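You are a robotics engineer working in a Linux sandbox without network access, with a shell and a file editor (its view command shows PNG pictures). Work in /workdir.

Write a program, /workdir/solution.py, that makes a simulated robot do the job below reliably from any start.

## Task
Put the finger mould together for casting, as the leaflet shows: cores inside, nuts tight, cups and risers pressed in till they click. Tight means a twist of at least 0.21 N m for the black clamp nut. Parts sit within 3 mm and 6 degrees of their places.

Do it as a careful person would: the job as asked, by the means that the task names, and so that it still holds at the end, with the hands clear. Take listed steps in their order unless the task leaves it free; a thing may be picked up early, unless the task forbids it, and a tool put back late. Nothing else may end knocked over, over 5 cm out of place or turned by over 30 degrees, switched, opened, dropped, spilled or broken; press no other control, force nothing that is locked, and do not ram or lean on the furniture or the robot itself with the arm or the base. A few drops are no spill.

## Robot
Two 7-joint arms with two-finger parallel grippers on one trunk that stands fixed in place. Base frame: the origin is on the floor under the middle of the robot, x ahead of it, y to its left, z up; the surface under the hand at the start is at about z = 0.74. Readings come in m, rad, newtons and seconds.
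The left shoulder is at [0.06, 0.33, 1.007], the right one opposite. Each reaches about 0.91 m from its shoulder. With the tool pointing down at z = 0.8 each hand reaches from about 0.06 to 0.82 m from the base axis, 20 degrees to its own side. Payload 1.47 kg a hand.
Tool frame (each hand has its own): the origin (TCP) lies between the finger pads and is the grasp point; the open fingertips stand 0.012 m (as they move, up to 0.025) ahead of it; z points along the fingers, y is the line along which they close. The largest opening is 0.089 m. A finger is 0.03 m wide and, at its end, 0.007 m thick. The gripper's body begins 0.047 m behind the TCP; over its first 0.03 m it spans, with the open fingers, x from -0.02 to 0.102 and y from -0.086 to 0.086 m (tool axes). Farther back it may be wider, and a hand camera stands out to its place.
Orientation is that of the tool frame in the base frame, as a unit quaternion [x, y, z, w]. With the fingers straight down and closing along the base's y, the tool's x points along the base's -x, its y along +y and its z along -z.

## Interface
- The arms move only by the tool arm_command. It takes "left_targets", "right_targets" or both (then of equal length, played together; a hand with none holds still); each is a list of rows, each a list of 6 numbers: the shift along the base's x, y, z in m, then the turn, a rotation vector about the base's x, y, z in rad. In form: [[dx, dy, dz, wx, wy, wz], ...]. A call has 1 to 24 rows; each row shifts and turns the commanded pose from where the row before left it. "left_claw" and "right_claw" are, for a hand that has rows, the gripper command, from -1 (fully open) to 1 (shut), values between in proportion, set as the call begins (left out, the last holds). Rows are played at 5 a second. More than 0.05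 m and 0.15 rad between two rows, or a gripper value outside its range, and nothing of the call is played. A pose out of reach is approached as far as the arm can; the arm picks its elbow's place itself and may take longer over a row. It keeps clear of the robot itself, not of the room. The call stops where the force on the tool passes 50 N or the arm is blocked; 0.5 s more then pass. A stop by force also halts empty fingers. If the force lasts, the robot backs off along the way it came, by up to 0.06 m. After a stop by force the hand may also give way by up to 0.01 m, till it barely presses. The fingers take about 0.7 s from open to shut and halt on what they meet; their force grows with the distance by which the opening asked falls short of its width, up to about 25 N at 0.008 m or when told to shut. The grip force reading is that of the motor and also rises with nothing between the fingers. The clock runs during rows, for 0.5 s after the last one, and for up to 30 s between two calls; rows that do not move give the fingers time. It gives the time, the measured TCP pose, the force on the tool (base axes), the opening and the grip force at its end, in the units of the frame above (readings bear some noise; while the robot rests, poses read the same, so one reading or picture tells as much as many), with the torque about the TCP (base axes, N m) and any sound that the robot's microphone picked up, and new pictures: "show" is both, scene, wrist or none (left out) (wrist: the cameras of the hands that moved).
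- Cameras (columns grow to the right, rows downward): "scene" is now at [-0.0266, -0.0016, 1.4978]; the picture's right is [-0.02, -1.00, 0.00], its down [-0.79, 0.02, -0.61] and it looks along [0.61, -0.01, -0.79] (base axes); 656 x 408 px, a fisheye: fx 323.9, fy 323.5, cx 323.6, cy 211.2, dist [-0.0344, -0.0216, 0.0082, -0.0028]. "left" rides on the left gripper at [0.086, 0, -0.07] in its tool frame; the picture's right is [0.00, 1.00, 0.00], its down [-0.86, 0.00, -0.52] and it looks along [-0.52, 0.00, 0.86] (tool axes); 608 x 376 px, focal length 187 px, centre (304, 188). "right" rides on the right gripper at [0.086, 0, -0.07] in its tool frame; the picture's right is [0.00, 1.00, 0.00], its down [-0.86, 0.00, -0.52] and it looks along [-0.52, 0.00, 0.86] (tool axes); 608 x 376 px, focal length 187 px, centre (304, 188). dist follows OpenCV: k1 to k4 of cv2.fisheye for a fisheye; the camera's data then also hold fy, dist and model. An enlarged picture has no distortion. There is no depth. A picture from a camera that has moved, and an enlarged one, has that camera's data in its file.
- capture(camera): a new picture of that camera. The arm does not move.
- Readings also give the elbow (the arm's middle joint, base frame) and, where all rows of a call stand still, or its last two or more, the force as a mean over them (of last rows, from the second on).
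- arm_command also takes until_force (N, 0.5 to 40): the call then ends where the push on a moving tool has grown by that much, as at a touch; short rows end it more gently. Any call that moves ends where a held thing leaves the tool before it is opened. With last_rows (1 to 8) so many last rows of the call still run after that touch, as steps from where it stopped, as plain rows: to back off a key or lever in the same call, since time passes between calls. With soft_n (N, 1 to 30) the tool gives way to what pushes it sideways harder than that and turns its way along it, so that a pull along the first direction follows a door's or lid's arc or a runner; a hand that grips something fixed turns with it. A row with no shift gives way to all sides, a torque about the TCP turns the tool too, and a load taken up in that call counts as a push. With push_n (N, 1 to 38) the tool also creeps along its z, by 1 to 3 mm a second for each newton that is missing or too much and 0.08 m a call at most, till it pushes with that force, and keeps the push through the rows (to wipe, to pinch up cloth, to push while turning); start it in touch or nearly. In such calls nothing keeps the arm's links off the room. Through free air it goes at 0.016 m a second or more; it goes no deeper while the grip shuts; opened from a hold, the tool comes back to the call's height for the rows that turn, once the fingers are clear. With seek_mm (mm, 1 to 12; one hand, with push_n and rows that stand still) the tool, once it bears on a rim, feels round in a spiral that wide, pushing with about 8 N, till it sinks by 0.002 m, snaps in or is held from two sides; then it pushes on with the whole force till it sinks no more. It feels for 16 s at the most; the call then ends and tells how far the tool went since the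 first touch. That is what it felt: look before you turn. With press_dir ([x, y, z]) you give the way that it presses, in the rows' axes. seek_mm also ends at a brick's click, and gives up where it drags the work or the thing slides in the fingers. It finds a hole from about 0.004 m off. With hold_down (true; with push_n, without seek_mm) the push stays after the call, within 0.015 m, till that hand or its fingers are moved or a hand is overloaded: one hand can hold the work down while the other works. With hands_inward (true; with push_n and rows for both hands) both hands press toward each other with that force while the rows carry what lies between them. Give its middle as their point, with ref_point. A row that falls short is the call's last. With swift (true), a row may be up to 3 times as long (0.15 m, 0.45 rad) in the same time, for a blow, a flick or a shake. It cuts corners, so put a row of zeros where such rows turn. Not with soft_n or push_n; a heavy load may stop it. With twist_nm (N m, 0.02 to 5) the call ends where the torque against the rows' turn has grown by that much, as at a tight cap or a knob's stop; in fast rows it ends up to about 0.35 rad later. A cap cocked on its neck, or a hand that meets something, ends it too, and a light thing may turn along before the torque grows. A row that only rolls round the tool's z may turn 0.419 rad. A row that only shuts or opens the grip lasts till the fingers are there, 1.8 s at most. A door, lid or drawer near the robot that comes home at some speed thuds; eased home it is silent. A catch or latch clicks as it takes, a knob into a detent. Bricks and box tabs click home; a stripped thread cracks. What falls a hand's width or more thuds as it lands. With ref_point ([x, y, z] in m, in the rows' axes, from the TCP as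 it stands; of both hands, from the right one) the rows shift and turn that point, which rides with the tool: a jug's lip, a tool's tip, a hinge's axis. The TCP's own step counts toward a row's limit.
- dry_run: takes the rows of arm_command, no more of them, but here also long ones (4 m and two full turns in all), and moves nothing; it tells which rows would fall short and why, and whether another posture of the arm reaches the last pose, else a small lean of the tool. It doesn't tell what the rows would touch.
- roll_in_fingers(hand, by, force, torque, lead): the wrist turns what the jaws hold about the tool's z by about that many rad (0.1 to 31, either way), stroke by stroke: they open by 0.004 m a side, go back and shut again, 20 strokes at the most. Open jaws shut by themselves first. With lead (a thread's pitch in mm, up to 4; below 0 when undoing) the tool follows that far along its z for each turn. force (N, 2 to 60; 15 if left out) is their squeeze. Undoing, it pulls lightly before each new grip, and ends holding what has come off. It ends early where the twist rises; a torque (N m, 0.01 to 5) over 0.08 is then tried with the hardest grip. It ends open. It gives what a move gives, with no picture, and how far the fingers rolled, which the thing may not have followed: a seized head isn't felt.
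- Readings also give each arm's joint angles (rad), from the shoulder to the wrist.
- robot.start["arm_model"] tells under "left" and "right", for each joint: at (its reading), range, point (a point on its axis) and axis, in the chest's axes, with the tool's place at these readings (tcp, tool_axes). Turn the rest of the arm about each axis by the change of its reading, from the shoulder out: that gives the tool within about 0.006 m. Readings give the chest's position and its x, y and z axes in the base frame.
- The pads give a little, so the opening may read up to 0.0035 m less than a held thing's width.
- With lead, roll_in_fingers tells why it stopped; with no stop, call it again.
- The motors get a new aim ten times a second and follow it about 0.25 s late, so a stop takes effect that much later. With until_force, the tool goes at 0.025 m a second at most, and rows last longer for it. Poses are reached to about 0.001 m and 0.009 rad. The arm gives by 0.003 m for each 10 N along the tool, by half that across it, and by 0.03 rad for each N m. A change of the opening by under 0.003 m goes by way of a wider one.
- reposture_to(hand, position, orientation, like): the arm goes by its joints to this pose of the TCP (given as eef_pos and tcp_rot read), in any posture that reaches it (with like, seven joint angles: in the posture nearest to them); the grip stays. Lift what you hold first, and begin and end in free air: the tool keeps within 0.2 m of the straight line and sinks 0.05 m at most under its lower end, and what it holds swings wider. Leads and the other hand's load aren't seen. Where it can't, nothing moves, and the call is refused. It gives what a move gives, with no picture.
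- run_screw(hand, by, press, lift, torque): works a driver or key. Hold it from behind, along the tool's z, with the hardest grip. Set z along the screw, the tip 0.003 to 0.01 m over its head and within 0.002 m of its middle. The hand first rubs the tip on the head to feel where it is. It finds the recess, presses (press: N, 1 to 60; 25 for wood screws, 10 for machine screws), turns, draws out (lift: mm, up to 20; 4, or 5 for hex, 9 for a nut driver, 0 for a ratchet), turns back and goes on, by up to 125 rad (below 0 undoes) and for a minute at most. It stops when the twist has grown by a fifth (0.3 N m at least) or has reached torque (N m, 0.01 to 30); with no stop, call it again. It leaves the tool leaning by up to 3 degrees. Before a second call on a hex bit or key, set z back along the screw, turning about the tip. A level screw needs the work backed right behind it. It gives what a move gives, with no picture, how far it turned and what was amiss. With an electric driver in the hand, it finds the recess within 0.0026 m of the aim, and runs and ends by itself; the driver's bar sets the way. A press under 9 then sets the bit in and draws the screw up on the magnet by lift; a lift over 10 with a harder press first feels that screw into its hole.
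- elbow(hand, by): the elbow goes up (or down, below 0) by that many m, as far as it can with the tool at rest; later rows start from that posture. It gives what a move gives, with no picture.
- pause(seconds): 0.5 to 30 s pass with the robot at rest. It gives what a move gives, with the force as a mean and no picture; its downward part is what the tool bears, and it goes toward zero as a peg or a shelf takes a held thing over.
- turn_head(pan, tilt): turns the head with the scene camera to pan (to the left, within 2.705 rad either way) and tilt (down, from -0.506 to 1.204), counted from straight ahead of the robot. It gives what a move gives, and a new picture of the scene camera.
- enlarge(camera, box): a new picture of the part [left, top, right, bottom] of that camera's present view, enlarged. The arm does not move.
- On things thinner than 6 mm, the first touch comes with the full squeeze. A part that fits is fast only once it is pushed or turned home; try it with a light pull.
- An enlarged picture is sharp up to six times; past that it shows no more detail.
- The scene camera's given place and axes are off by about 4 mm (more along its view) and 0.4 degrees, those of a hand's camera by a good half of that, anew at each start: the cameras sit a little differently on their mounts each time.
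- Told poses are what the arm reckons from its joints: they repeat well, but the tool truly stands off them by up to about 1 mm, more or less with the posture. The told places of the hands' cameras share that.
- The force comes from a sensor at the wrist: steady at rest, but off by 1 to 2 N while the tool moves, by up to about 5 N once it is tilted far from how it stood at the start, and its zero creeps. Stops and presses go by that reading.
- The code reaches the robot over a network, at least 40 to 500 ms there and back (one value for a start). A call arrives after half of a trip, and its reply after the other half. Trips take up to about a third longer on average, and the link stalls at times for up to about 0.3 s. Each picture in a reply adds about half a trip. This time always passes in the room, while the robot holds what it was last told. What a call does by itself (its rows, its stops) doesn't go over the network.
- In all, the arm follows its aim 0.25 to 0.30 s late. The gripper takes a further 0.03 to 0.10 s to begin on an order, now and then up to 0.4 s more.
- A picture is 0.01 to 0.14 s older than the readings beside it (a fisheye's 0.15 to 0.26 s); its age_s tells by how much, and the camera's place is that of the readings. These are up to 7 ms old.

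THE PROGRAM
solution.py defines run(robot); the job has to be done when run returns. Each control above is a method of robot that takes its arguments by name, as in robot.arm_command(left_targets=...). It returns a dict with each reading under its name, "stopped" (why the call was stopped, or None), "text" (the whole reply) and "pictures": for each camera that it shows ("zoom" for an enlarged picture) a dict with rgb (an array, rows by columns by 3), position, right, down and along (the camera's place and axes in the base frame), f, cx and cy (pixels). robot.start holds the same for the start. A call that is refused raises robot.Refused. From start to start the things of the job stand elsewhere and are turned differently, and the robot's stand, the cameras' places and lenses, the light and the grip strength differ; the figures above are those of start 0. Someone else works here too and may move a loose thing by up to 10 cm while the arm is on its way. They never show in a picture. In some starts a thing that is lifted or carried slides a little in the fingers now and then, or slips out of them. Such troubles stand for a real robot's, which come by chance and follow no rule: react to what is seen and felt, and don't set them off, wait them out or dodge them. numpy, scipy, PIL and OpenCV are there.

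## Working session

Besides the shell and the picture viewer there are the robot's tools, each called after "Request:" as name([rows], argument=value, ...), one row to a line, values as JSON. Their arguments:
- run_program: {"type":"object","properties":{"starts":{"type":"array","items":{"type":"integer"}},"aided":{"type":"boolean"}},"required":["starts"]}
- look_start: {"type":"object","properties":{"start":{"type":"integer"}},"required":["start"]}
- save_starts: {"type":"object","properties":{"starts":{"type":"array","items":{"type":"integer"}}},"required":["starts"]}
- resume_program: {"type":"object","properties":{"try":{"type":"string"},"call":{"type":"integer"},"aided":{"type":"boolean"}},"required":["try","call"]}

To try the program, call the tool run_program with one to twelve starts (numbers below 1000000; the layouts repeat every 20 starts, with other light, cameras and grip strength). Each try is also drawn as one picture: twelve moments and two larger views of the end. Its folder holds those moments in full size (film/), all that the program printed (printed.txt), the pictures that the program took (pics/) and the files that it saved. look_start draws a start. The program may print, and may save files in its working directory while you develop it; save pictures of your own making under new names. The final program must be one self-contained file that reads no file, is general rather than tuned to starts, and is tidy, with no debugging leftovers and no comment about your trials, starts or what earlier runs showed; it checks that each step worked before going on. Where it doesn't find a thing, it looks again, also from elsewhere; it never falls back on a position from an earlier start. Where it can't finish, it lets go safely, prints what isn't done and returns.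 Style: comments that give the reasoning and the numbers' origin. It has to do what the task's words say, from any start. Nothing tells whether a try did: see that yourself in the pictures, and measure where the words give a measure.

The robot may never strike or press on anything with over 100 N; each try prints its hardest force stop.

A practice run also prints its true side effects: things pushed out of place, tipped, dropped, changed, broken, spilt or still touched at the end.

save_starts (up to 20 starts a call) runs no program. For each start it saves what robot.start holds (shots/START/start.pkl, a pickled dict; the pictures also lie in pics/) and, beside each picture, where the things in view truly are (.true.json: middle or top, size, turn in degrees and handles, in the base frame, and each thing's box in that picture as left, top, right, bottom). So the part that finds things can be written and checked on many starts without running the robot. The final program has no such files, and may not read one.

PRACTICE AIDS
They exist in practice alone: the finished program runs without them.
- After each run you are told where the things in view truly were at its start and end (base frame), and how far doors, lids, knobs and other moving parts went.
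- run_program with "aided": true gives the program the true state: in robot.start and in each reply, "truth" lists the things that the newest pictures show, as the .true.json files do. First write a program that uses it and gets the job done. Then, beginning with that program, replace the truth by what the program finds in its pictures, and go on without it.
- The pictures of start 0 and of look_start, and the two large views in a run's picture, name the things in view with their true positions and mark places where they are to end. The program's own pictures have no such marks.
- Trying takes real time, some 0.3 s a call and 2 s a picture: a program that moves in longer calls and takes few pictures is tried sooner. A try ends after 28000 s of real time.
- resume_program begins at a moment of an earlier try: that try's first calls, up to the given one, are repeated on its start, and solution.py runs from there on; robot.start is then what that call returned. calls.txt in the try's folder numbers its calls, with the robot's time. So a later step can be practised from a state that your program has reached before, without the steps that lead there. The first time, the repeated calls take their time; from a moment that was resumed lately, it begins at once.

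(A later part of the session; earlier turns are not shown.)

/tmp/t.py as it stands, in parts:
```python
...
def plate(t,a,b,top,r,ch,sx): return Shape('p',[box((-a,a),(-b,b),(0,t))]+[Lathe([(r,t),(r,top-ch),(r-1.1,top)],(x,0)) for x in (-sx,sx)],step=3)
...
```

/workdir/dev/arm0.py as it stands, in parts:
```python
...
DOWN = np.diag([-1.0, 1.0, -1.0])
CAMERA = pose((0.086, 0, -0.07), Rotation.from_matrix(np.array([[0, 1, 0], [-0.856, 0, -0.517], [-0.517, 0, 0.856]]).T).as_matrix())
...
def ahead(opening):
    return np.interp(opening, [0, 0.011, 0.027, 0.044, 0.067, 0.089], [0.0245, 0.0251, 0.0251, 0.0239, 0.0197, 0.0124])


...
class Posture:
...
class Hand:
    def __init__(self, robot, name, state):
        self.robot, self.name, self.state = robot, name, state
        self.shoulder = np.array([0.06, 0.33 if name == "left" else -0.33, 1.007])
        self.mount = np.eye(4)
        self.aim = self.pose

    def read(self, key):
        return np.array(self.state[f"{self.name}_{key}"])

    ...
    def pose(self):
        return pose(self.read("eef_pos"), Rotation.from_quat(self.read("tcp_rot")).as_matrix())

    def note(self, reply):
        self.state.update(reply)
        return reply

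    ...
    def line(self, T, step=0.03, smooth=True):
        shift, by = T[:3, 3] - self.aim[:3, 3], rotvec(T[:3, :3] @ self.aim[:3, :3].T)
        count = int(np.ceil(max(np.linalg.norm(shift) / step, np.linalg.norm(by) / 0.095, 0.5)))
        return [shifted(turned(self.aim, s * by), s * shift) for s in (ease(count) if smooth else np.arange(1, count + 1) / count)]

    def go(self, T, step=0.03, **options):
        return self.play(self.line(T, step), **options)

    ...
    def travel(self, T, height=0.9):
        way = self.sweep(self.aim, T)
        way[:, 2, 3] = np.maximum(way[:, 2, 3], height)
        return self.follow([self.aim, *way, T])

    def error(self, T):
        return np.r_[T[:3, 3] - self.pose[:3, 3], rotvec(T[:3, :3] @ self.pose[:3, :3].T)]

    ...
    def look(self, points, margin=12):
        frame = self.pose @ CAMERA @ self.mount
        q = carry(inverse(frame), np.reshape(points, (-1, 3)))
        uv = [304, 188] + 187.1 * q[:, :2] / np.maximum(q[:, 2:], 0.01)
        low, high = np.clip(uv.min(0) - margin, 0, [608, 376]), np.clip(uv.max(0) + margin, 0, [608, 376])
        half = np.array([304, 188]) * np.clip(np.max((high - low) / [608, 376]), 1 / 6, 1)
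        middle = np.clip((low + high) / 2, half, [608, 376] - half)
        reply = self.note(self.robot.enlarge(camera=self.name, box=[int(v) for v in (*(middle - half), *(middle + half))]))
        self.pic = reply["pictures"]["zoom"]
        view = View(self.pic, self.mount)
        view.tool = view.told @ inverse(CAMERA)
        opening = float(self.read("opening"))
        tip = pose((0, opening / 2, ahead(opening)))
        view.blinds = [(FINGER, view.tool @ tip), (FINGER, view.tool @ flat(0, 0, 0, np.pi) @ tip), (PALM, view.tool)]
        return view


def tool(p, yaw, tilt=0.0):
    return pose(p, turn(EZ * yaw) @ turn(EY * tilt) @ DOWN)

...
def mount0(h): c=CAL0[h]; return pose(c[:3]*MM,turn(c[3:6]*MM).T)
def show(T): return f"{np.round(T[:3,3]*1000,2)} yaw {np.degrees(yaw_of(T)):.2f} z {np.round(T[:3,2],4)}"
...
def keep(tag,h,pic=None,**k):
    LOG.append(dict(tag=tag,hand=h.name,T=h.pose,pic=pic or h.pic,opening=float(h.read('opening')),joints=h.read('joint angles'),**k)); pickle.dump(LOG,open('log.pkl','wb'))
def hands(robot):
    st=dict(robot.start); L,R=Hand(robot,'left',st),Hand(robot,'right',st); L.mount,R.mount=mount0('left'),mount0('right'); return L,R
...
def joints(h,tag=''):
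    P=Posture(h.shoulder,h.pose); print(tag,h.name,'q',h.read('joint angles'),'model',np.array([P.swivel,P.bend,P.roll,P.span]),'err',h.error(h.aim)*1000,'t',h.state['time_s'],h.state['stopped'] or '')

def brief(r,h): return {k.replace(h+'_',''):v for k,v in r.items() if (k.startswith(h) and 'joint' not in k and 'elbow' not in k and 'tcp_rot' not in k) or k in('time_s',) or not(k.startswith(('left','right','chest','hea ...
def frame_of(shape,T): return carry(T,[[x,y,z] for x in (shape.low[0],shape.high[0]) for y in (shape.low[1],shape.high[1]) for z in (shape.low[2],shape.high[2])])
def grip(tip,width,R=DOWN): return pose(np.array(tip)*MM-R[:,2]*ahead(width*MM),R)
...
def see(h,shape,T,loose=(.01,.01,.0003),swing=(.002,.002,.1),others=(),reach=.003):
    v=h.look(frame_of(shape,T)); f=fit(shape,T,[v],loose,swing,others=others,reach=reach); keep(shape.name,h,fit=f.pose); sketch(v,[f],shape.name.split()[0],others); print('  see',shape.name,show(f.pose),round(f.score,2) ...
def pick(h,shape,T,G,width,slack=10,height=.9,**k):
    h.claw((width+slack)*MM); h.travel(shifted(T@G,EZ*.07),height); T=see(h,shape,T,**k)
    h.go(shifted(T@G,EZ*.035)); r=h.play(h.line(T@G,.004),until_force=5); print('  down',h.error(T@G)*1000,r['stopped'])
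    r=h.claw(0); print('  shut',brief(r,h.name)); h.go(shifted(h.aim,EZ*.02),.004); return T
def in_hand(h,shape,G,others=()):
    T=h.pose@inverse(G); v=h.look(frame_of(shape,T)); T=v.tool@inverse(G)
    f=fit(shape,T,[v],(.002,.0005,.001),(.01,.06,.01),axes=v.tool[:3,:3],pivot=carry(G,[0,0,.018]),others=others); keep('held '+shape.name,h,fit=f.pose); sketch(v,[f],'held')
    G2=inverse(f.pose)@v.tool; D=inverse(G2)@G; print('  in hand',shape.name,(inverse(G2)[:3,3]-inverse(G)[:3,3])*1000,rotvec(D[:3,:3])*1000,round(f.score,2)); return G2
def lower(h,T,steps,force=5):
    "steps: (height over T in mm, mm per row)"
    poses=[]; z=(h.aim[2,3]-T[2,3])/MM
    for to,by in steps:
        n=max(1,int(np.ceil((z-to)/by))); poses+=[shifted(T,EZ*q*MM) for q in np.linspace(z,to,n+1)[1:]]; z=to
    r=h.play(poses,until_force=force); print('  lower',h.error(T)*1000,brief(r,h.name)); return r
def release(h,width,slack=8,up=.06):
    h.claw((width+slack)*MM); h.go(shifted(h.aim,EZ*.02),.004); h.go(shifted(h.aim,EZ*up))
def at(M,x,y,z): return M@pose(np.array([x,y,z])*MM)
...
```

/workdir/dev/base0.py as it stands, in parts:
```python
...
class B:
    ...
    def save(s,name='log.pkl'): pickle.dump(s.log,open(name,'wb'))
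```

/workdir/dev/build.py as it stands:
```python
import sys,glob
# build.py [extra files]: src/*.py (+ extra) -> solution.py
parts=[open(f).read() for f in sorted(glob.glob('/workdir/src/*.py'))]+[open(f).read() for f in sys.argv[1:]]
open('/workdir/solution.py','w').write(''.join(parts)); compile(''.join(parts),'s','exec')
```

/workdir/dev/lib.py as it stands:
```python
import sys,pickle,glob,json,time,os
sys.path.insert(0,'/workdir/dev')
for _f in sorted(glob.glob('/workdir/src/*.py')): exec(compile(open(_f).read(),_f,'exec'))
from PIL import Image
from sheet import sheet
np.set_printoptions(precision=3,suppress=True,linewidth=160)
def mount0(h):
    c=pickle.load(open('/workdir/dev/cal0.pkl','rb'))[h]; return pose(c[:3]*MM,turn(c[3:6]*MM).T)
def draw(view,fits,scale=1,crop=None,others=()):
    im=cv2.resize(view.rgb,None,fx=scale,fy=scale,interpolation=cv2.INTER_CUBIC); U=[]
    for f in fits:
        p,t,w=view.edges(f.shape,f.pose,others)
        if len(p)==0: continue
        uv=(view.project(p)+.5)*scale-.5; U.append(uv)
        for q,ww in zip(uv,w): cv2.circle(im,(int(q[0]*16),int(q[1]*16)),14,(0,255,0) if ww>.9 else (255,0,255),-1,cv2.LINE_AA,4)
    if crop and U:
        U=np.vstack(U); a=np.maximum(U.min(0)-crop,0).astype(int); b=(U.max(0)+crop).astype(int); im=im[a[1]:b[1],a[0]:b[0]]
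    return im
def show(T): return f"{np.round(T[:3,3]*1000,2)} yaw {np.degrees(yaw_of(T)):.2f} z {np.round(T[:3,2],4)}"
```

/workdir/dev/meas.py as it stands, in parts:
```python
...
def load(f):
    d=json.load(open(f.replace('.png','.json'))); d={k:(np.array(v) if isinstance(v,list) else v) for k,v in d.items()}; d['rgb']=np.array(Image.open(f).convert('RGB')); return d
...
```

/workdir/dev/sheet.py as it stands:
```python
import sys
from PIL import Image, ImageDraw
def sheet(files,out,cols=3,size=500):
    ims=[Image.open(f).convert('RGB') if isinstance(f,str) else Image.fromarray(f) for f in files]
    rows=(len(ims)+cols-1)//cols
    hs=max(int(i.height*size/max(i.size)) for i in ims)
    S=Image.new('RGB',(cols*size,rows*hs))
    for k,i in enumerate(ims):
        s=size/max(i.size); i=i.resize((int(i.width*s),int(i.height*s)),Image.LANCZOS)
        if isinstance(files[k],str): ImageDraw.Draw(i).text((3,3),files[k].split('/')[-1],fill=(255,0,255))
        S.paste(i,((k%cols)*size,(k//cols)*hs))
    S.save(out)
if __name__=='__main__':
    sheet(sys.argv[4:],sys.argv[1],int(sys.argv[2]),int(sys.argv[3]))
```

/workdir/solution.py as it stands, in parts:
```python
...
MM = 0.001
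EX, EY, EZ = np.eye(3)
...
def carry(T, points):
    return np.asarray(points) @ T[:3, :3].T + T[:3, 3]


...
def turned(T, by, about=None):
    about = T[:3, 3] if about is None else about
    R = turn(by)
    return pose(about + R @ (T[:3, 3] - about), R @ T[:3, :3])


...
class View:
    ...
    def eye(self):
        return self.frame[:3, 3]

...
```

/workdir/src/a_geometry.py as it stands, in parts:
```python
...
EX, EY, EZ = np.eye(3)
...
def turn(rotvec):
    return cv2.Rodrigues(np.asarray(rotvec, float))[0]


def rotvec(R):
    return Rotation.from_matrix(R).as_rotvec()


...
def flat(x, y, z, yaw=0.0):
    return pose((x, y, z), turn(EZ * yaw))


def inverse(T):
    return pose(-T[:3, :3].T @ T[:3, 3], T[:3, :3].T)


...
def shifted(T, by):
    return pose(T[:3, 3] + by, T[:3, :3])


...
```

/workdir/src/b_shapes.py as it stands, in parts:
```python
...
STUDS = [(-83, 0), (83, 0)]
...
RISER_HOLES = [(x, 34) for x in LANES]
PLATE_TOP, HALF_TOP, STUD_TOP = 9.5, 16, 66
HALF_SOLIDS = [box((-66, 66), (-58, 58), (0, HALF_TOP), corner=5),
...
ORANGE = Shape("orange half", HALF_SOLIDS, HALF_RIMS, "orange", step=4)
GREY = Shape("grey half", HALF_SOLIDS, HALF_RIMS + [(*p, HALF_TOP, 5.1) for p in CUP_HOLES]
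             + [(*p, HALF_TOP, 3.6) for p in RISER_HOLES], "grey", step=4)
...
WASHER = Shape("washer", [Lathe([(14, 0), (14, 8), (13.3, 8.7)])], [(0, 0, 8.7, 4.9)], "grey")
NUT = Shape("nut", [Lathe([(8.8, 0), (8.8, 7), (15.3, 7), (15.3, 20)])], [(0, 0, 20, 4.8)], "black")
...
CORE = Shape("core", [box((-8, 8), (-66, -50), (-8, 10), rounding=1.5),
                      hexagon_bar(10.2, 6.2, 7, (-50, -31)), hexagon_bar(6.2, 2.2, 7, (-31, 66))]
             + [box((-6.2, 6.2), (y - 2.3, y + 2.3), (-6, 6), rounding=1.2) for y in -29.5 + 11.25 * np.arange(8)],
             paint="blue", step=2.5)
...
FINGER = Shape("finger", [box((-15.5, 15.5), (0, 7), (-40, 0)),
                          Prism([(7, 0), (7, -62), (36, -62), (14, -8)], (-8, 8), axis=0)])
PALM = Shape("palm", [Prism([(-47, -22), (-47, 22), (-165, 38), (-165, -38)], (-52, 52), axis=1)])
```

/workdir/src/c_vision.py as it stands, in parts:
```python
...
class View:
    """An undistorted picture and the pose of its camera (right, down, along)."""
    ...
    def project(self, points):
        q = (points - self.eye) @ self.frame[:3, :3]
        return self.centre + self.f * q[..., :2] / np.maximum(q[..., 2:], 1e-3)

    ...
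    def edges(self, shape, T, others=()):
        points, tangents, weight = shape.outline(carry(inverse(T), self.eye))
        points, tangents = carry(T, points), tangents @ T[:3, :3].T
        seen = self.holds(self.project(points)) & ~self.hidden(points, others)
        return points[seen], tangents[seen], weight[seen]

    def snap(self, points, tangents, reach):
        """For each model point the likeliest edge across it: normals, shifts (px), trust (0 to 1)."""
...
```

```bash
cd /workdir; sed -e "s/\"stopped in row[^\"]*\"/STOP/g; s/'stopped in row[^}]*}/}/" runs/009_start0/printed.txt | cut -c1-260 | head -36; python dev/sheet.py pics/a.png 4 400 $(ls runs/009_start0/v*.jpg | head -20)
```

```text
  see clamp plate [525.39   6.3  740.04] yaw -89.87 z [-0.001  0.     1.   ] 0.94
  see orange half [380.81 246.74 739.98] yaw -97.27 z [0. 0. 1.] 0.96
  down [-0.336  0.055 -0.099  1.31  -1.381 -5.15 ] None
  shut {'stopped': None, 'time_s': 20.5, 'eef_pos': [0.392, 0.3311, 0.7666], 'contact_force': [-0.1, -0.1, 0.1], 'mean force': [0.0, -0.31, 0.54], 'moment': [-0.24, 0.06, -0.07], 'opening': 0.038, 'gripper_force': 24.7}
  in hand orange half [ 1.11  -0.037 -0.204] [-0.582  4.561 -4.779] 0.93
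  hover [ 0.029 -0.311  0.142  1.662 -3.942  0.398]
  lower [ -0.371  -0.511 -56.658   3.075  -5.358   0.395] {'stopped': STOP, 'time_s': 30.5, 'eef_pos': [0.5259, 0.0928, 0.8327], 'contact_force': [0.1, -0.3, -1.6], 'moment': [0.13, 0.03, -0.01], 'opening': 0.038, 'gripper_force': 24.8, }
  see orange half [525.39   6.87 749.71] yaw -89.76 z [-0.001 -0.     1.   ] 0.89
  see orange half [525.42   6.8  749.74] yaw -89.75 z [-0.001 -0.     1.   ] 0.88
  see dowel [414.56 110.01 740.  ] yaw -0.00 z [ 0. -0.  1.] 0.99
  down [-0.024  0.499  0.245 -1.845 -1.745 -2.007] None
  shut {'stopped': None, 'time_s': 48.2, 'eef_pos': [0.4147, 0.1094, 0.7859], 'contact_force': [0.5, -0.4, 0.3], 'mean force': [0.33, -0.31, 0.25], 'moment': [0.04, 0.07, 0.0], 'opening': 0.0099, 'gripper_force': 24.8}
  in hand dowel [ 0.275  0.246 -0.307] [ 8.357  5.654 -0.05 ] 0.8
  see orange half [525.46   6.47 749.96] yaw -89.80 z [-0.001  0.     1.   ] 0.91
  hover [-0.337 -0.303 -0.099  0.016  1.846  1.381]
  lower [-0.137  0.797  0.001  0.016  1.846  1.381] {'stopped': None, 'time_s': 60.4, 'eef_pos': [0.5674, 0.0612, 0.7957], 'contact_force': [-1.4, 0.4, 3.8], 'moment': [0.08, 0.11, 0.01], 'opening': 0.0099, 'gripper_force': 24.6}
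  see dowel [567.51  62.5  750.26] yaw 0.20 z [-0.001  0.     1.   ] 1.0
  see dowel [316.24  81.71 740.  ] yaw 0.00 z [ 0. -0.  1.] 0.95
  down [-0.249 -0.399  0.642  0.131 -1.776 -2.   ] None
  shut {'stopped': None, 'time_s': 76.8, 'eef_pos': [0.3167, 0.0817, 0.7857], 'contact_force': [0.3, -0.3, 0.2], 'mean force': [0.0, -0.31, 0.19], 'moment': [0.02, 0.04, 0.0], 'opening': 0.0099, 'gripper_force': 25.0}
  in hand dowel [ 0.583  0.338 -0.287] [ 5.969  7.404 -0.065] 0.89
  see orange half [525.28   6.73 750.12] yaw -89.86 z [-0.  0.  1.] 0.85
  hover [-0.554  0.234  0.001  3.828 -1.787 -1.578]
  lower [-0.154  0.534  0.201  1.825  0.21  -1.58 ] {'stopped': None, 'time_s': 89.4, 'eef_pos': [0.5678, -0.0503, 0.7957], 'contact_force': [-1.6, 0.7, 3.8], 'moment': [0.06, 0.05, 0.01], 'opening': 0.0099, 'gripper_force': 24.9}
  see dowel [567.82 -49.21 750.42] yaw 0.15 z [-0.001  0.     1.   ] 0.84
[ 0. -1.  0.]
  see core [ 418.18 -298.73  765.22] yaw -88.20 z [0.005 0.002 1.   ] 0.74
  down [ 0.24   0.504  0.22   6.483 -0.89  -0.562] None
  shut {'stopped': None, 'time_s': 114.0, 'eef_pos': [0.3578, -0.301, 0.7907], 'contact_force': [-0.3, 0.3, 0.3], 'mean force': [-0.37, -0.06, 0.11], 'moment': [-0.04, -0.05, 0.02], 'opening': 0.0158, 'gripper_force': 24.4}
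  in hand core [-0.042 -0.149 -1.076] [ 0.892 21.542 -2.005] 0.79
  see orange half [525.85   6.11 750.13] yaw -89.73 z [-0.001 -0.     1.   ] 0.86
  lower [-0.007  0.775 -7.392  3.263  0.872 -5.411] {'stopped': STOP, 'time_s': 123.7, 'eef_pos': [0.4579, 0.005, 0.7988], 'contact_force': [0.0, 0.0, -0.1], 'moment': [0.01, 0.0, 0.02], 'opening': 0.0158, 'gripper_force': 24.2, }
  see core [517.89   6.29 767.52] yaw -89.59 z [-0.02  -0.003  1.   ] 0.87
[ 0. -1.  0.]
  see core [ 456.25 -223.01  765.03] yaw -120.78 z [-0.132  0.009  0.991] 0.75
  down [ 0.152  0.422  0.204  1.484 -6.209 -3.131] None
```

View /workdir/pics/a.png

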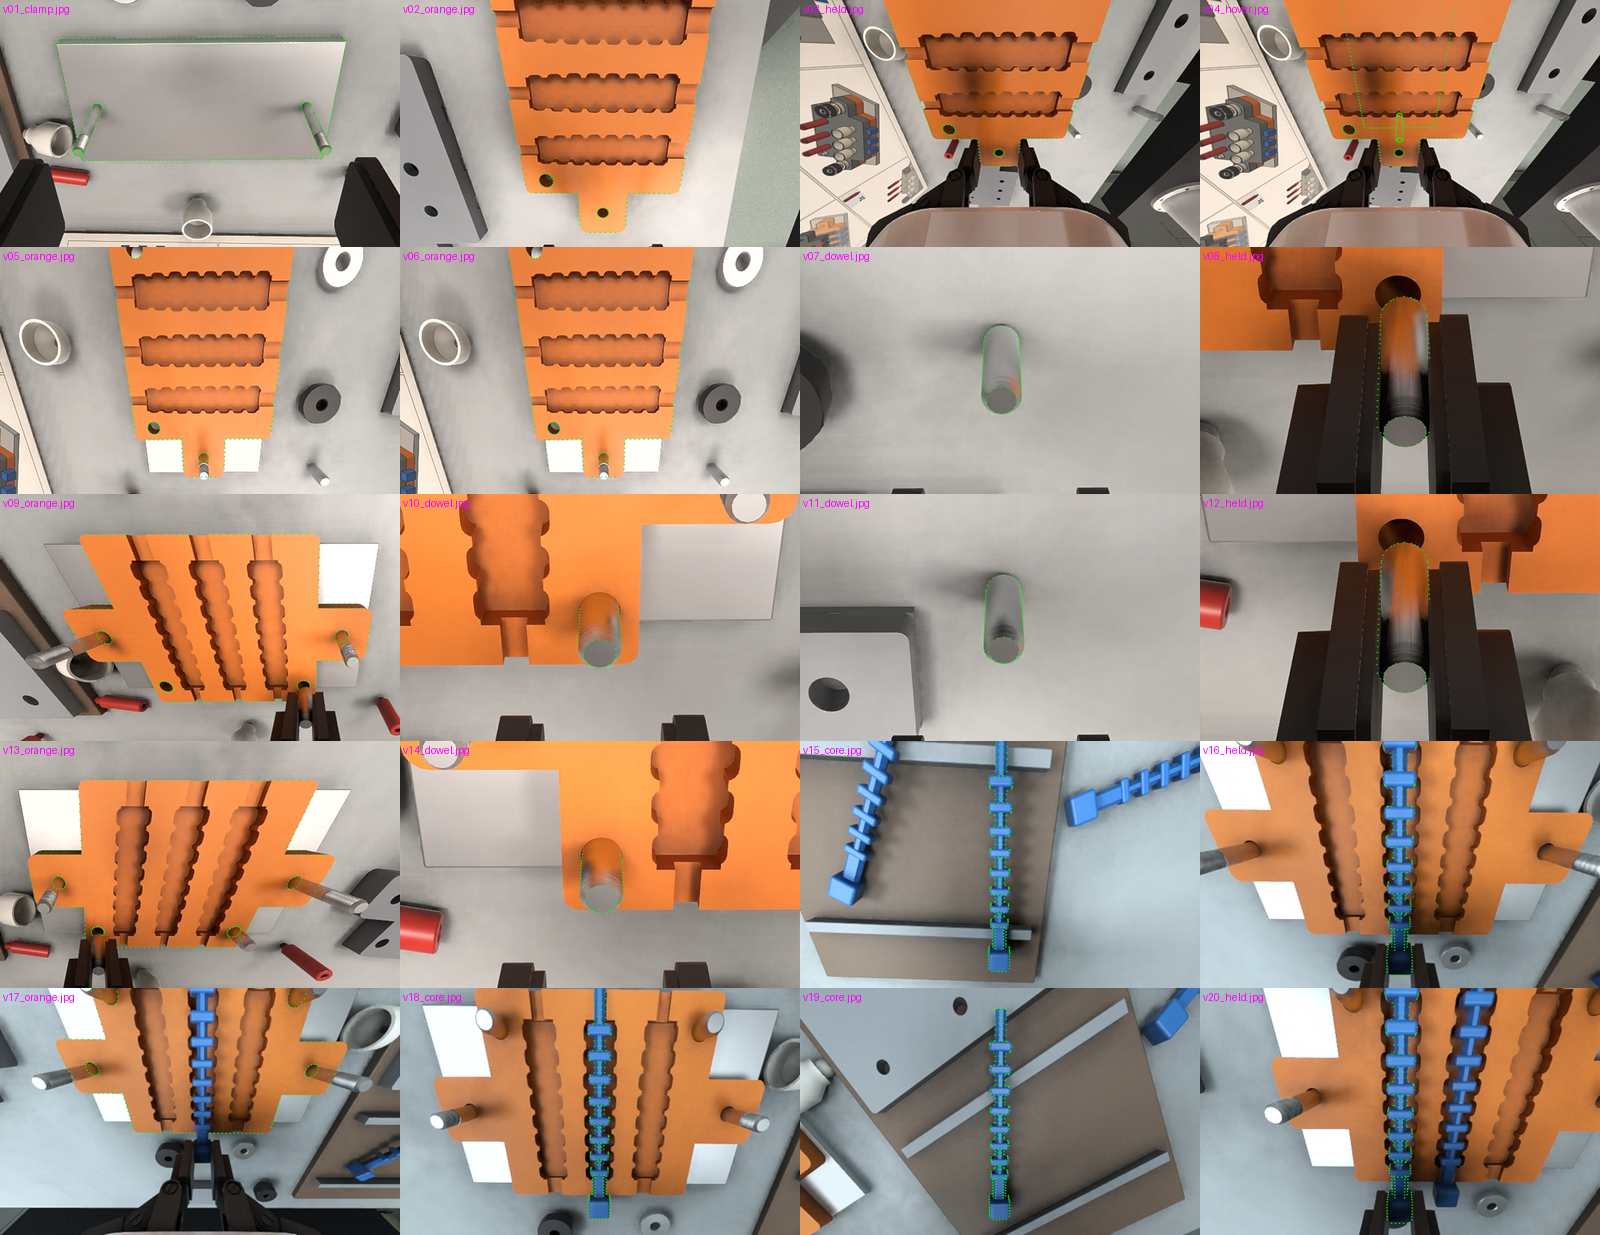

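```bash
cd /workdir && grep -o "stopped': \"stopped in row [0-9]*" runs/009_start0/printed.txt; sed -n '14,22p' runs/009_start0/calls.txt | cut -c1-200; tail -8 runs/009_start0/calls.txt | cut -c1-120; python - <<'E'
exec(open('/workdir/dev/lib.py').read())
L=pickle.load(open('runs/009_start0/log.pkl','rb'))
print([ (i,l['tag']) for i,l in enumerate(L)])
Image.fromarray(cv2.resize(L[-1]['pic']['rgb'],None,fx=2.2,fy=2.2,interpolation=cv2.INTER_CUBIC)).save('pics/a.png')
E
```

```text
stopped': "stopped in row 7
stopped': "stopped in row 3
stopped': "stopped in row 10
stopped': "stopped in row 9
14 27.9 s enlarge
15 30.5 s arm_command
16 31.8 s arm_command
17 33.9 s arm_command
18 35.4 s arm_command
19 35.8 s enlarge
20 36.5 s enlarge
21 38.2 s arm_command
22 42.0 s arm_command
100 181.9 s arm_command
101 183.3 s arm_command
102 183.7 s enlarge
103 189.7 s arm_command
104 191.6 s arm_command
105 192.0 s enlarge
106 197.9 s arm_command
107 200.1 s arm_command
[(0, 'clamp plate'), (1, 'orange half'), (2, 'held orange half'), (3, 'orange half'), (4, 'orange half'), (5, 'dowel'), (6, 'held dowel'), (7, 'orange half'), (8, 'dowel'), (9, 'dowel'), (10, 'held dowel'), (11, 'orange half'), (12, 'dowel'), (13, 'core'), (14, 'held core'), (15, 'orange half'), (16, 'core'), (17, 'core'), (18, 'held core'), (19, 'orange half'), (20, 'core'), (21, 'core'), (22, 'held core'), (23, 'orange half'), (24, 'core'), (25, 'front')]
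```

View /workdir/pics/a.png

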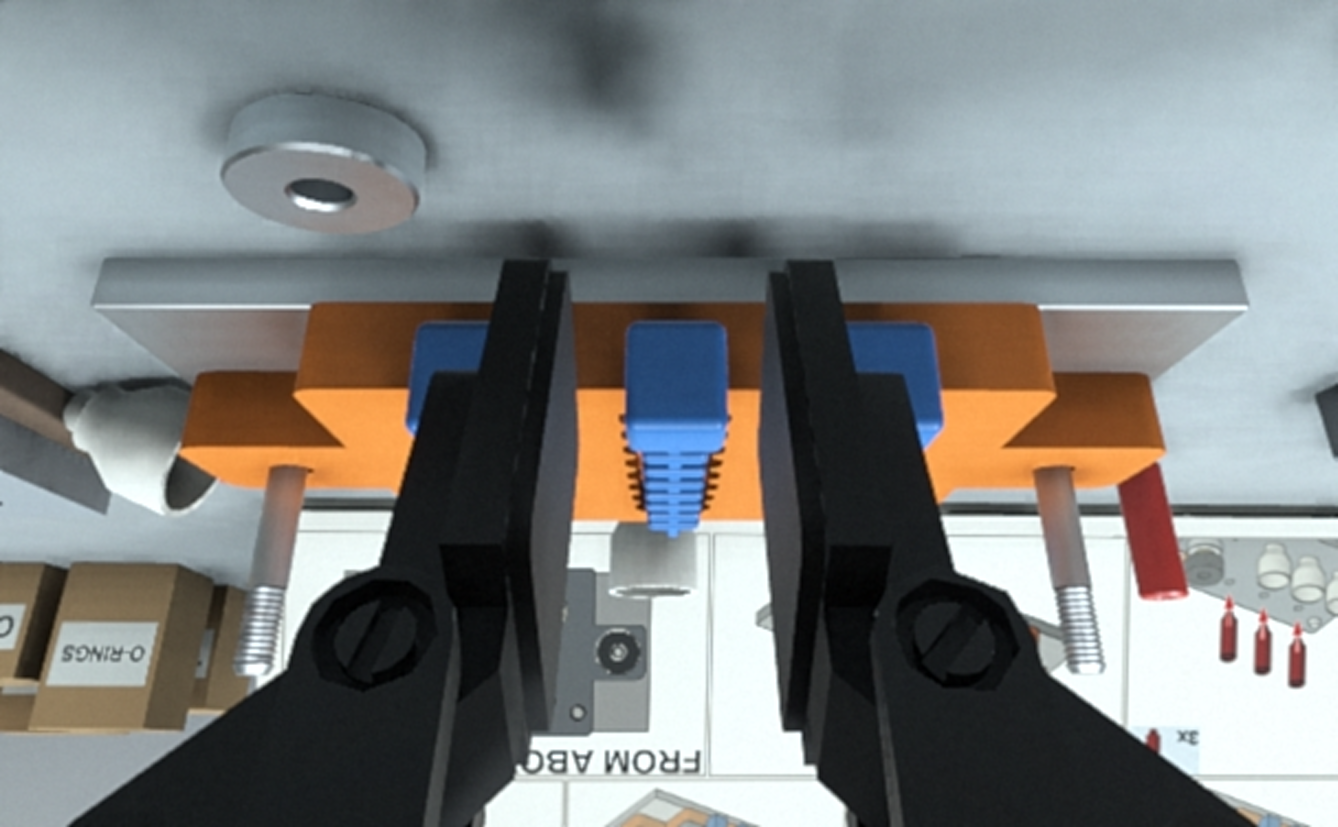

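```bash
cd /workdir && cat >> dev/lib.py <<'E'
def quiver(view,shape,T,scale=2,gain=10,others=(),reach=3):
    im=cv2.resize(view.rgb,None,fx=scale,fy=scale,interpolation=cv2.INTER_CUBIC)
    p,t,w=view.edges(shape,T,others); n,s,tr=view.snap(p,t,reach); uv=(view.project(p)+.5)*scale-.5
    for q,a,b,c in zip(uv,n,s,tr):
        e=q+a*b*gain; cv2.circle(im,(int(q[0]*16),int(q[1]*16)),16,(0,255,0),-1,cv2.LINE_AA,4)
        if c>.3: cv2.line(im,(int(q[0]*16),int(q[1]*16)),(int(e[0]*16),int(e[1]*16)),(0,0,255),1,cv2.LINE_AA,4)
    return im
E
python - <<'E'
exec(open('/workdir/dev/lib.py').read()); exec(open('/workdir/dev/arm0.py').read())
L=pickle.load(open('runs/009_start0/log.pkl','rb'))
def V(l):
    view=View(l['pic'],mount0(l['hand'])); view.tool=view.told@inverse(CAMERA); o=l['opening']; tip=pose((0,o/2,ahead(o)))
    view.blinds=[(FINGER,view.tool@tip),(FINGER,view.tool@flat(0,0,0,np.pi)@tip),(PALM,view.tool)]; return view
for i in (1,2,3): print(show(L[i]['T']),show(V(L[i]).tool),show(L[i]['fit']),L[i]['pic']['f'])
Image.fromarray(np.vstack([quiver(V(L[i]),ORANGE,L[i]['fit'],2,20) for i in (1,2)])).save('pics/a.png')
E
```

```text
[391.2 330.4 836.4] yaw -96.97 z [-0.002 -0.001 -1.   ] [391.61 331.45 836.3 ] yaw -97.02 z [-0.001  0.001 -1.   ] [380.81 246.74 739.98] yaw -97.27 z [0. 0. 1.] 336.5
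[525.6  91.2 838.5] yaw -89.68 z [-0.001 -0.001 -1.   ] [525.59  92.58 838.5 ] yaw -89.78 z [-0.003  0.001 -1.   ] [525.89   6.5  812.28] yaw -89.51 z [0.003 0.003 1.   ] 187.1
[525.8  92.4 912.3] yaw -90.16 z [-0.001  0.004 -1.   ] [526.22  93.62 912.31] yaw -90.29 z [-0.002  0.006 -1.   ] [525.39   6.87 749.71] yaw -89.76 z [-0.001 -0.     1.   ] 392.2
```

View /workdir/pics/a.png

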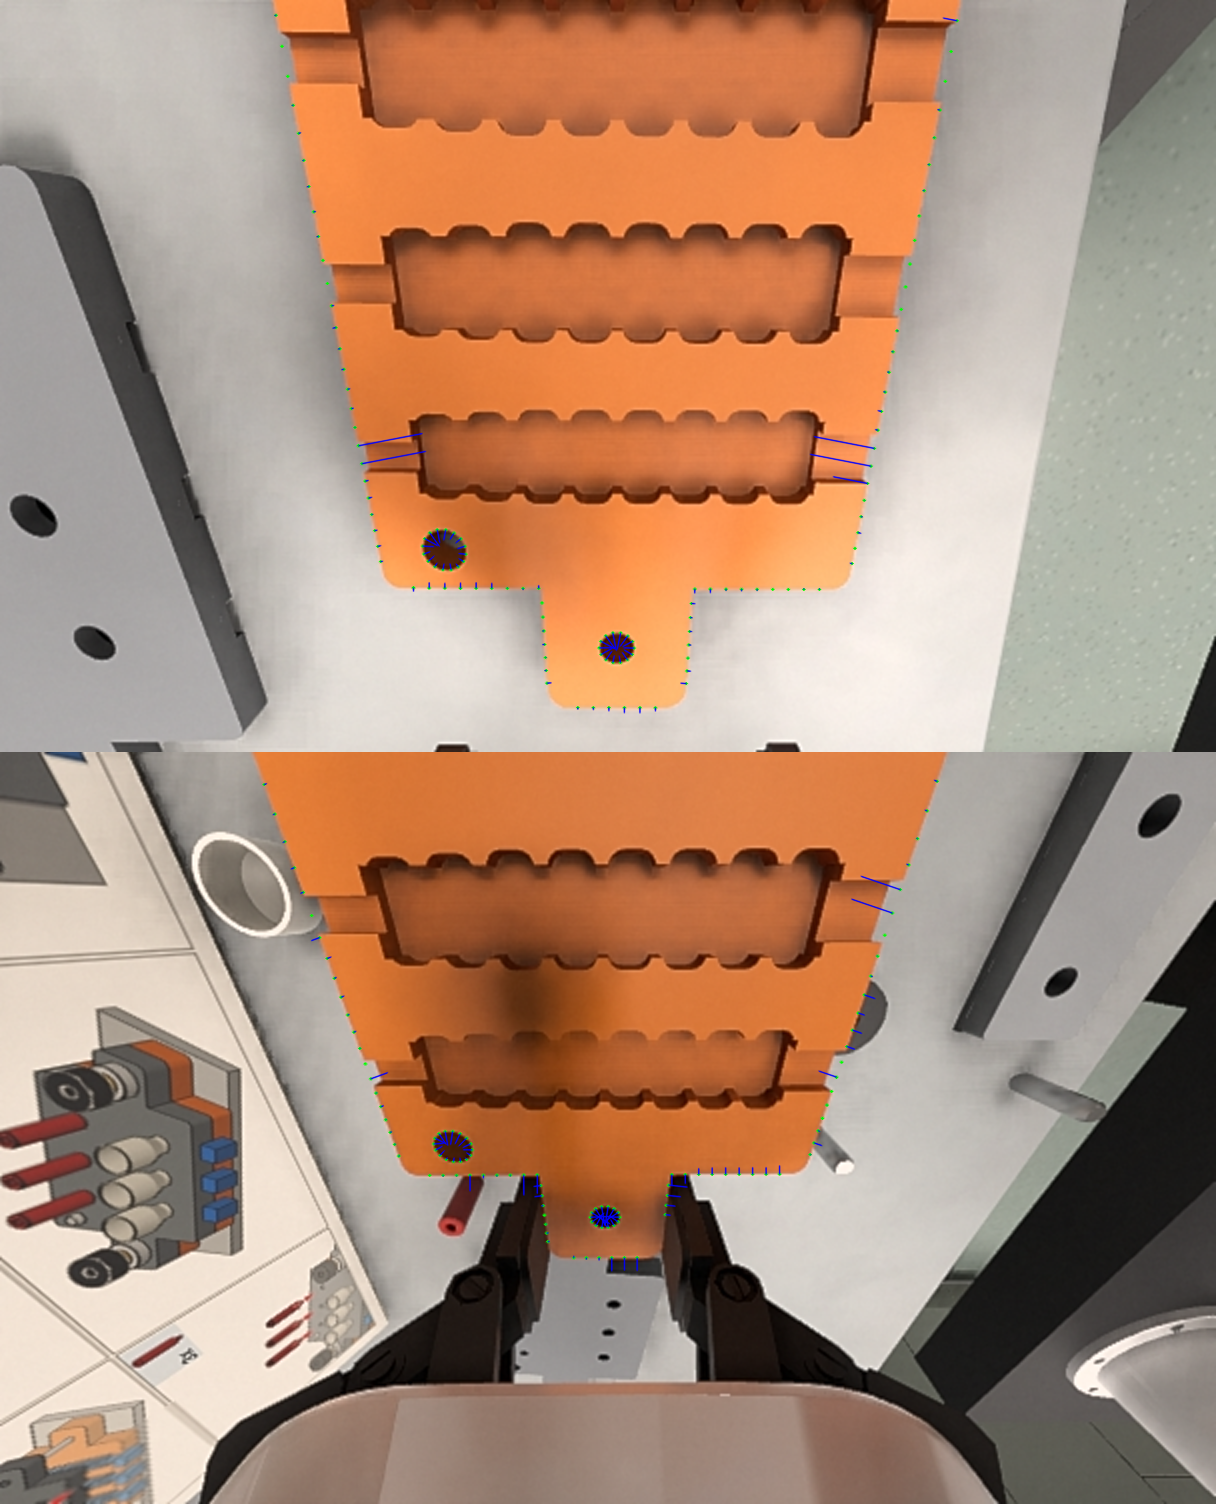

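```bash
cd /workdir && python - <<'E'
exec(open('/workdir/dev/lib.py').read()); exec(open('/workdir/dev/arm0.py').read())
for n in (0,1,2,3):
    s=pickle.load(open(f'shots/{n}/start.pkl','rb'))
    for h in ('left','right'):
        T=pose(s[h+'_eef_pos'],Rotation.from_quat(s[h+'_tcp_rot']).as_matrix()); C=inverse(T)@View(s['pictures'][h]).told
        print(n,h,C[:3,3]*1000,rotvec(C[:3,:3]@CAMERA[:3,:3].T)*1000,s['pictures'][h]['f'],s['pictures'][h]['cx'],s['pictures'][h]['cy'])
L=pickle.load(open('runs/009_start0/log.pkl','rb'))
for l in L[::2]:
    C=inverse(l['T'])@View(l['pic']).told; print(l['hand'],C[:3,3]*1000,rotvec(C[:3,:3]@CAMERA[:3,:3].T)*1000)
E
```

```text
0 left [ 85.4   0.4 -69.7] [-2.411  0.223  1.104] 187.1 304.0 188.0
0 right [ 85.1  -0.6 -70.5] [-3.059 -0.309  0.131] 187.1 304.0 188.0
1 left [ 85.9   0.5 -69.5] [ 0.203 -2.024 -0.321] 187.1 304.0 188.0
1 right [ 84.4     0.269 -71.3  ] [ 0.291 -2.555  1.275] 187.1 304.0 188.0
2 left [ 85.3    -0.161 -69.7  ] [ 1.393  0.001 -1.303] 187.1 304.0 188.0
2 right [ 86.202  -0.828 -71.2  ] [ 0.713  0.361 -0.382] 187.1 304.0 188.0
3 left [ 85.34   -0.368 -69.429] [-1.045 -0.971  1.233] 187.1 304.0 188.0
3 right [ 86.4  -0.6 -70.8] [0.082 0.223 1.47 ] 187.1 304.0 188.0
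left [ 85.104   0.489 -69.9  ] [-2.173 -0.603 -0.509]
left [ 84.8     0.078 -69.78 ] [-1.186 -2.585  1.856]
left [ 85.004  -0.242 -69.762] [-0.459 -1.863  2.316]
left [ 85.699   0.571 -70.1  ] [-3.002  0.495  2.561]
left [ 85.443   0.229 -69.987] [-3.681 -0.365  2.158]
left [ 85.717   0.684 -70.443] [-2.102  0.496  1.514]
left [ 85.34    0.223 -70.385] [-1.101 -1.584  1.772]
right [ 86.22    0.2   -70.546] [2.408 0.646 0.086]
right [ 86.401   0.137 -70.943] [ 1.555 -0.518  1.744]
right [ 86.381   0.773 -70.654] [ 2.942 -1.795  1.196]
right [ 86.276   0.48  -71.219] [2.973 0.065 0.775]
right [ 86.14    0.532 -71.03 ] [ 1.07  -1.273  1.912]
right [ 86.535   0.287 -70.585] [ 0.603 -1.689  1.283]
```

```bash
cd /workdir && python - <<'E'
exec(open('/workdir/dev/lib.py').read()); exec(open('/workdir/dev/arm0.py').read())
L=pickle.load(open('runs/009_start0/log.pkl','rb'))
A={0:tool((.45,.005,.93),0),1:shifted(flat(.381,.246,.74,np.radians(-97))@grip((-85,0,2),38,turn(EZ*np.pi)@DOWN),EZ*.07),
5:shifted(flat(.415,.109,.74)@grip((0,0,21),10),EZ*.07),9:shifted(flat(.316,.081,.74)@grip((0,0,21),10),EZ*.07),25:tool((.40,.005,.80),0,-.5)}
G=grip((0,-60.5,0),16,turn(-EZ*np.pi/2)@DOWN@turn(EZ*np.pi)); G=min((G,G@flat(0,0,0,np.pi)),key=lambda g:-g[1,0])
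for i,(P,yaw,pitch) in zip((13,17,21),(((.418,-.299,.7665),-88,0),((.456,-.224,.765),-121,7),((.481,-.402,.7475),-158,-1))): A[i]=shifted(flat(*P,np.radians(yaw))@pose(R=turn(EX*np.radians(pitch)))@G,EZ*.07)
for i in sorted(A):
    l=L[i]; out=[]
    for T in (View(l['pic']).told@inverse(CAMERA),l['T']): out+=[(T[:3,3]-A[i][:3,3])*1000,rotvec(T[:3,:3]@A[i][:3,:3].T)*1000]
    print(i,l['hand'],'cam-aim',*out[:2],' read-aim',*out[2:])
L=pickle.load(open('runs/008_start0/log.pkl','rb'))
for l,a in zip([l for l in L if l['tag'] in('pump','leaf')],(tool((.45,-.3,1.0),3.0),tool((.5,-.15,.95),-2.2,-.3),tool((.45,-.3,.98),-2.4,.6))):
    out=[]
    for T in (View(l['pic']).told@inverse(CAMERA),l['T']): out+=[(T[:3,3]-a[:3,3])*1000,rotvec(T[:3,:3]@a[:3,:3].T)*1000]
    print(l['hand'],'cam-aim',*out[:2],' read-aim',*out[2:])
E
```

```text
0 left cam-aim [ 0.342 -0.02  -0.248] [ 2.171 -0.609 -5.491]  read-aim [-0.6 -0.7 -0.2] [ 0.  0. -6.]
1 left cam-aim [ 0.251  1.087 -0.019] [ 1.392  1.352 -0.276]  read-aim [-0.159  0.034  0.076] [-1.325  1.497  0.51 ]
5 left cam-aim [ 0.236  0.332 -0.145] [4.31  2.332 0.345]  read-aim [ 0.1   -0.6    0.055] [2. 2. 0.]
9 left cam-aim [ 0.359 -0.345 -0.795] [2.053 0.583 0.13 ]  read-aim [-0.2   -0.5   -0.645] [0. 0. 2.]
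13 right cam-aim [-0.366 -0.583  0.757] [-3.713  2.845  5.036]  read-aim [-0.437 -0.689  0.   ] [-8.067  3.859  5.088]
17 right cam-aim [-0.267 -0.562  0.778] [-3.68   6.368  5.054]  read-aim [-0.906 -1.103 -0.44 ] [-6.396  5.708  5.398]
21 right cam-aim [-0.115 -0.897  1.309] [0.188 7.071 5.676]  read-aim [-0.404 -0.78   0.248] [-3.32   8.892  4.797]
25 right cam-aim [ 0.706 -0.983  1.112] [ 5.753 -3.763  4.602]  read-aim [ 0.  -0.5  0.1] [ 2.887 -3.546  4.868]
right cam-aim [ 0.378 -0.031  0.702] [ 2.658 -0.356  0.623]  read-aim [ 0.   0.6 -0.1] [-3.989  0.283  5.53 ]
right cam-aim [0.338 0.123 0.513] [ 3.055 -1.224  2.547]  read-aim [ 0.1  0.9 -0.1] [ 0.916 -1.752  3.935]
right cam-aim [-0.349 -0.334  0.764] [ 3.545  3.039 -1.512]  read-aim [-0.6  0.1  0.2] [ 1.849  1.987 -1.9  ]
```

```bash
cd /workdir
sed -i 's/PLATE_TOP, HALF_TOP, STUD_TOP = 9.5, 16, 66/PLATE_TOP, HALF_TOP, STUD_TOP = 10, 16, 66/' src/b_shapes.py
python - <<'E'
s=open('/workdir/dev/arm0.py').read()
s=s.replace("view.tool = view.told @ inverse(CAMERA)","view.tool = view.told @ inverse(self.camera)")
s=s.replace("        self.mount = np.eye(4)\n","        self.mount = np.eye(4)\n        self.camera = shifted(turned(CAMERA, np.array([-2.1,-.7,1.5] if name=='left' else [1,-.8,1])*MM), np.array([-.65,.3,0] if name=='left' else [.2,.3,-.8])*MM)\n")
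s=s.replace("def brief(r,h): return {k.replace(h+'_',''):v for","def brief(r,h): return {k.replace(h+'_',''):(v[:18] if k=='stopped' and v else v) for").replace("'pictures','truth')","'pictures','truth','stopped in')")
open('/workdir/dev/arm0.py','w').write(s)
E
cat > dev/x5.py <<'E'
def run(robot):
    L,R=hands(robot); M=flat(.5255,.0063,.74,np.radians(-89.75))
    T=at(M,0,-8,26); G=grip((0,-60.5,0),16,turn(EZ*np.pi/2)@DOWN); G=min((G,G@flat(0,0,0,np.pi)),key=lambda g:-g[1,0])
    pick(R,CORE,T,G,16,6,.9,loose=.002,swing=.03)
    C=flat(.45,0,.92,0)@flat(0,0,0,-np.pi/2); R.travel(C@G,.92); C=R.pose@inverse(G); print(show(C))
    for tilt,dx in ((1.0,0),(1.0,.05),(.4,0)):
        Rm=turn(EZ*np.pi/2)@turn(EY*-tilt)@DOWN; ray=Rm@np.array([-np.sin(.3),0,np.cos(.3)])
        Rm=turn(EZ*np.pi/2)@turn(EY*(tilt))@DOWN; ray=Rm@np.array([-np.sin(.3),0,np.cos(.3)]); print(ray)
        P=C[:3,3]+[dx,0,0]; L.travel(pose(P-ray*.24-Rm@[.086,0,-.07],Rm),1.0); joints(L)
        L.look(frame_of(CORE,C),4); keep('side',L,C=C)
        L.look(carry(C,[[0,-.07,0],[0,-.02,0]]),4); keep('side',L,C=C)
E
cat > dev/x4.py <<'E'
def peg(h,shape,P,G,width,M,hole,top,depth,spin_=0,slack=12,force=6,down=None):
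    pick(h,shape,flat(*P,.74,spin_),G,width,slack,.88)
    goal=at(M,*hole,top)@flat(0,0,0,np.pi/2)
    h.travel(shifted(goal@G,EZ*(depth+6)*MM),.88); G=in_hand(h,shape,G)
    M=at(see(h,GREY,at(M,0,0,26),others=[(shape,h.pose@inverse(G))]),0,0,-26); M[2,3]=.74; goal=at(M,*hole,top)@flat(0,0,0,np.pi/2)
    h.go(shifted(goal@G,EZ*(depth+2)*MM)); print('  hover',h.error(shifted(goal@G,EZ*(depth+2)*MM))*1000)
    lower(h,goal@G,down,force); return M,goal,G
def run(robot):
    L,R=hands(robot); M=flat(.5255,.0065,.74,np.radians(-89.75))
    G=grip((-85,0,2),38,turn(EZ*np.pi)@DOWN); pick(L,GREY,flat(.551,.273,.74,np.radians(-96)),G,38,12)
    goal=at(M,0,0,26); over=40
    L.travel(shifted(goal@G,EZ*(over+6)*MM),.87); G=in_hand(L,GREY,G)
    L.go(shifted(goal@G,EZ*(over+2)*MM)); print('  hover',L.error(shifted(goal@G,EZ*(over+2)*MM))*1000)
    r=lower(L,goal@G,[(over-5,1),(23,2)],6)
    if not r['stopped']: r=lower(L,goal@G,[(15,1),(6,2),(-3,1)],8)
    release(L,38,10); M=at(see(L,GREY,goal,loose=.003,swing=.02),0,0,-26); M[2,3]=.74
    M,goal,G=peg(L,WASHER,(.428,-.046),grip((0,0,1.5),28),28,M,STUDS[0],42,24,down=[(19,1),(4,2),(-2,1)]); release(L,28,10,.05)
    M,goal,G=peg(L,NUT,(.424,.046),grip((0,0,8),30),30,M,STUDS[0],50.7,15.3,down=[(5,1)])
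    print(brief(L.state,'left')); joints(L)
    for k in range(4):
        r=L.note(robot.roll_in_fingers(hand='left',by=31,force=15,torque=.3,lead=1.25)); L.aim=L.pose; print(r['text'][:600]); print(brief(r,'left')); joints(L)
        L.look(frame_of(NUT,L.pose@inverse(G))); keep('nut',L)
        if 'rose' in r['text'] or 'twist' in r['text']: break
    L.go(shifted(L.aim,EZ*.06))
E
python dev/build.py dev/arm0.py dev/x5.py; python - <<'E'
exec(open('/workdir/solution.py').read())
for tilt in (1,.4):
    Rm=turn(EZ*np.pi/2)@turn(EY*(tilt))@DOWN; ray=Rm@np.array([-np.sin(.3),0,np.cos(.3)]); T=pose(np.array([.45,0,.92])-ray*.24-Rm@[.086,0,-.07],Rm); P=Posture(np.array([.06,.33,1.007]),T); print(ray,T[:3,3],T[:3,2],P.bend,P.roll,P.swivel,P.wrist)
E
```

```text
[-0.    -0.644 -0.765] [0.45  0.142 0.993] [-0.    -0.841 -0.54 ] 1.235745087592876 -2.1324075432841543 -1.0995436626302384 [0.386 0.328 1.161]
[-0.    -0.1   -0.995] [0.45  0.076 1.061] [-0.    -0.389 -0.921] 1.1424928097877074 -1.3004782455314818 -0.40266777235784124 [0.377 0.191 1.28 ]
```

```bash
cd /workdir && python - <<'E'
s=open('/workdir/dev/x5.py').read()
s=s.replace("        Rm=turn(EZ*np.pi/2)@turn(EY*-tilt)@DOWN; ray=Rm@np.array([-np.sin(.3),0,np.cos(.3)])\n","").replace("Rm=turn(EZ*np.pi/2)@turn(EY*(tilt))@DOWN","Rm=turn(-EZ*np.pi/2)@turn(-EY*(tilt))@DOWN").replace("((1.0,0),(1.0,.05),(.4,0))","((1.25,0.01),(.6,0.01))").replace("ray*.24","ray*.26")
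open('/workdir/dev/x5.py','w').write(s)
E
python dev/build.py dev/arm0.py dev/x5.py
```

```text
(no output)
```

Request:
resume_program(try="009_start0", call=107)

```text
start 0: the program ran to its end; ended at 227 s after 14 calls; force stops 0; side effects: cast core0 is still touched; picture: runs/010_start0/film.png
truly, at the start (base frame, m): clamp plate middle [0.525, 0.005, 0.773], turned -90.0 degrees; orange mould half middle [0.381, 0.246, 0.748], turned -97.0 degrees; grey mould half middle [0.551, 0.273, 0.748], turned -96.0 degrees; finger core middle [0.418, -0.299, 0.767], turned -88.0 degrees; finger core middle [0.456, -0.224, 0.766], turned -121.0 degrees; finger core middle [0.481, -0.402, 0.748], turned -158.0 degrees; steel dowel middle [0.415, 0.109, 0.758], turned 147.0 degrees; clamp washer middle [0.428, -0.046, 0.744], turned -143.0 degrees; steel dowel middle [0.316, 0.081, 0.758], turned -54.0 degrees; clamp washer middle [0.527, -0.405, 0.744], turned -173.0 degrees; pouring cup middle [0.553, -0.126, 0.751], turned -167.0 degrees; vent riser middle [0.601, 0.14, 0.761], turned 0.0 degrees; pouring cup middle [0.637, 0.0, 0.758], turned -18.0 degrees; vent riser middle [0.651, -0.242, 0.761], turned -28.0 degrees; pouring cup middle [0.545, -0.352, 0.752], turned -34.0 degrees; vent riser middle [0.6, -0.12, 0.746], turned -11.0 degrees
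truly, at the end (base frame, m): clamp plate middle [0.525, 0.005, 0.773], turned -90.0 degrees; orange mould half middle [0.525, 0.006, 0.758], turned -90.0 degrees; grey mould half middle [0.551, 0.273, 0.748], turned -96.0 degrees; finger core middle [0.45, 0.0, 0.921], turned -90.0 degrees; finger core middle [0.518, 0.04, 0.768], turned -90.0 degrees; finger core middle [0.518, -0.028, 0.768], turned -90.0 degrees; steel dowel middle [0.568, 0.062, 0.768], turned 151.0 degrees; clamp washer middle [0.428, -0.046, 0.744], turned -143.0 degrees; steel dowel middle [0.568, -0.05, 0.768], turned -54.0 degrees; clamp washer middle [0.527, -0.405, 0.744], turned -173.0 degrees; pouring cup middle [0.553, -0.126, 0.751], turned -167.0 degrees; vent riser middle [0.601, 0.14, 0.761], turned 0.0 degrees; pouring cup middle [0.637, 0.0, 0.758], turned -18.0 degrees; vent riser middle [0.651, -0.242, 0.761], turned -28.0 degrees; pouring cup middle [0.55, -0.355, 0.752], turned -38.0 degrees; vent riser middle [0.6, -0.12, 0.746], turned -11.0 degrees
  see core [517.7    6.04 766.86] yaw -89.70 z [-0.003 -0.004  1.   ] 0.8
  down [ 0.335  0.429  0.394 -0.23  -2.737  1.274] None
  shut {'stopped': None, 'time_s': 212.4, 'eef_pos': [0.4568, 0.0052, 0.7916], 'contact_force': [-0.2, -0.4, 0.3], 'mean force': [-0.26, -0.29, 0.31], 'moment': [0.05, -0.03, 0.0], 'opening': 0.0158, 'gripper_force': 25.0}
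[449.6   -0.22 919.6 ] yaw -90.11 z [-0.    -0.004  1.   ]
[ 0.    -1.    -0.021]
 left q [-0.014  0.    -0.14   2.356  1.239  1.45   0.782] model [-1.24   1.449  0.782  0.365] err [ 0.4    0.577  0.347  1.67   0.319 -1.973] t 222.0 
[ 0.    -0.783 -0.622]
 left q [ 0.106 -0.223  0.161  2.098  0.67   1.176  1.602] model [-0.632  1.152  1.629  0.429] err [-0.     0.741 -0.096 -1.234  0.097 -4.472] t 225.7
```

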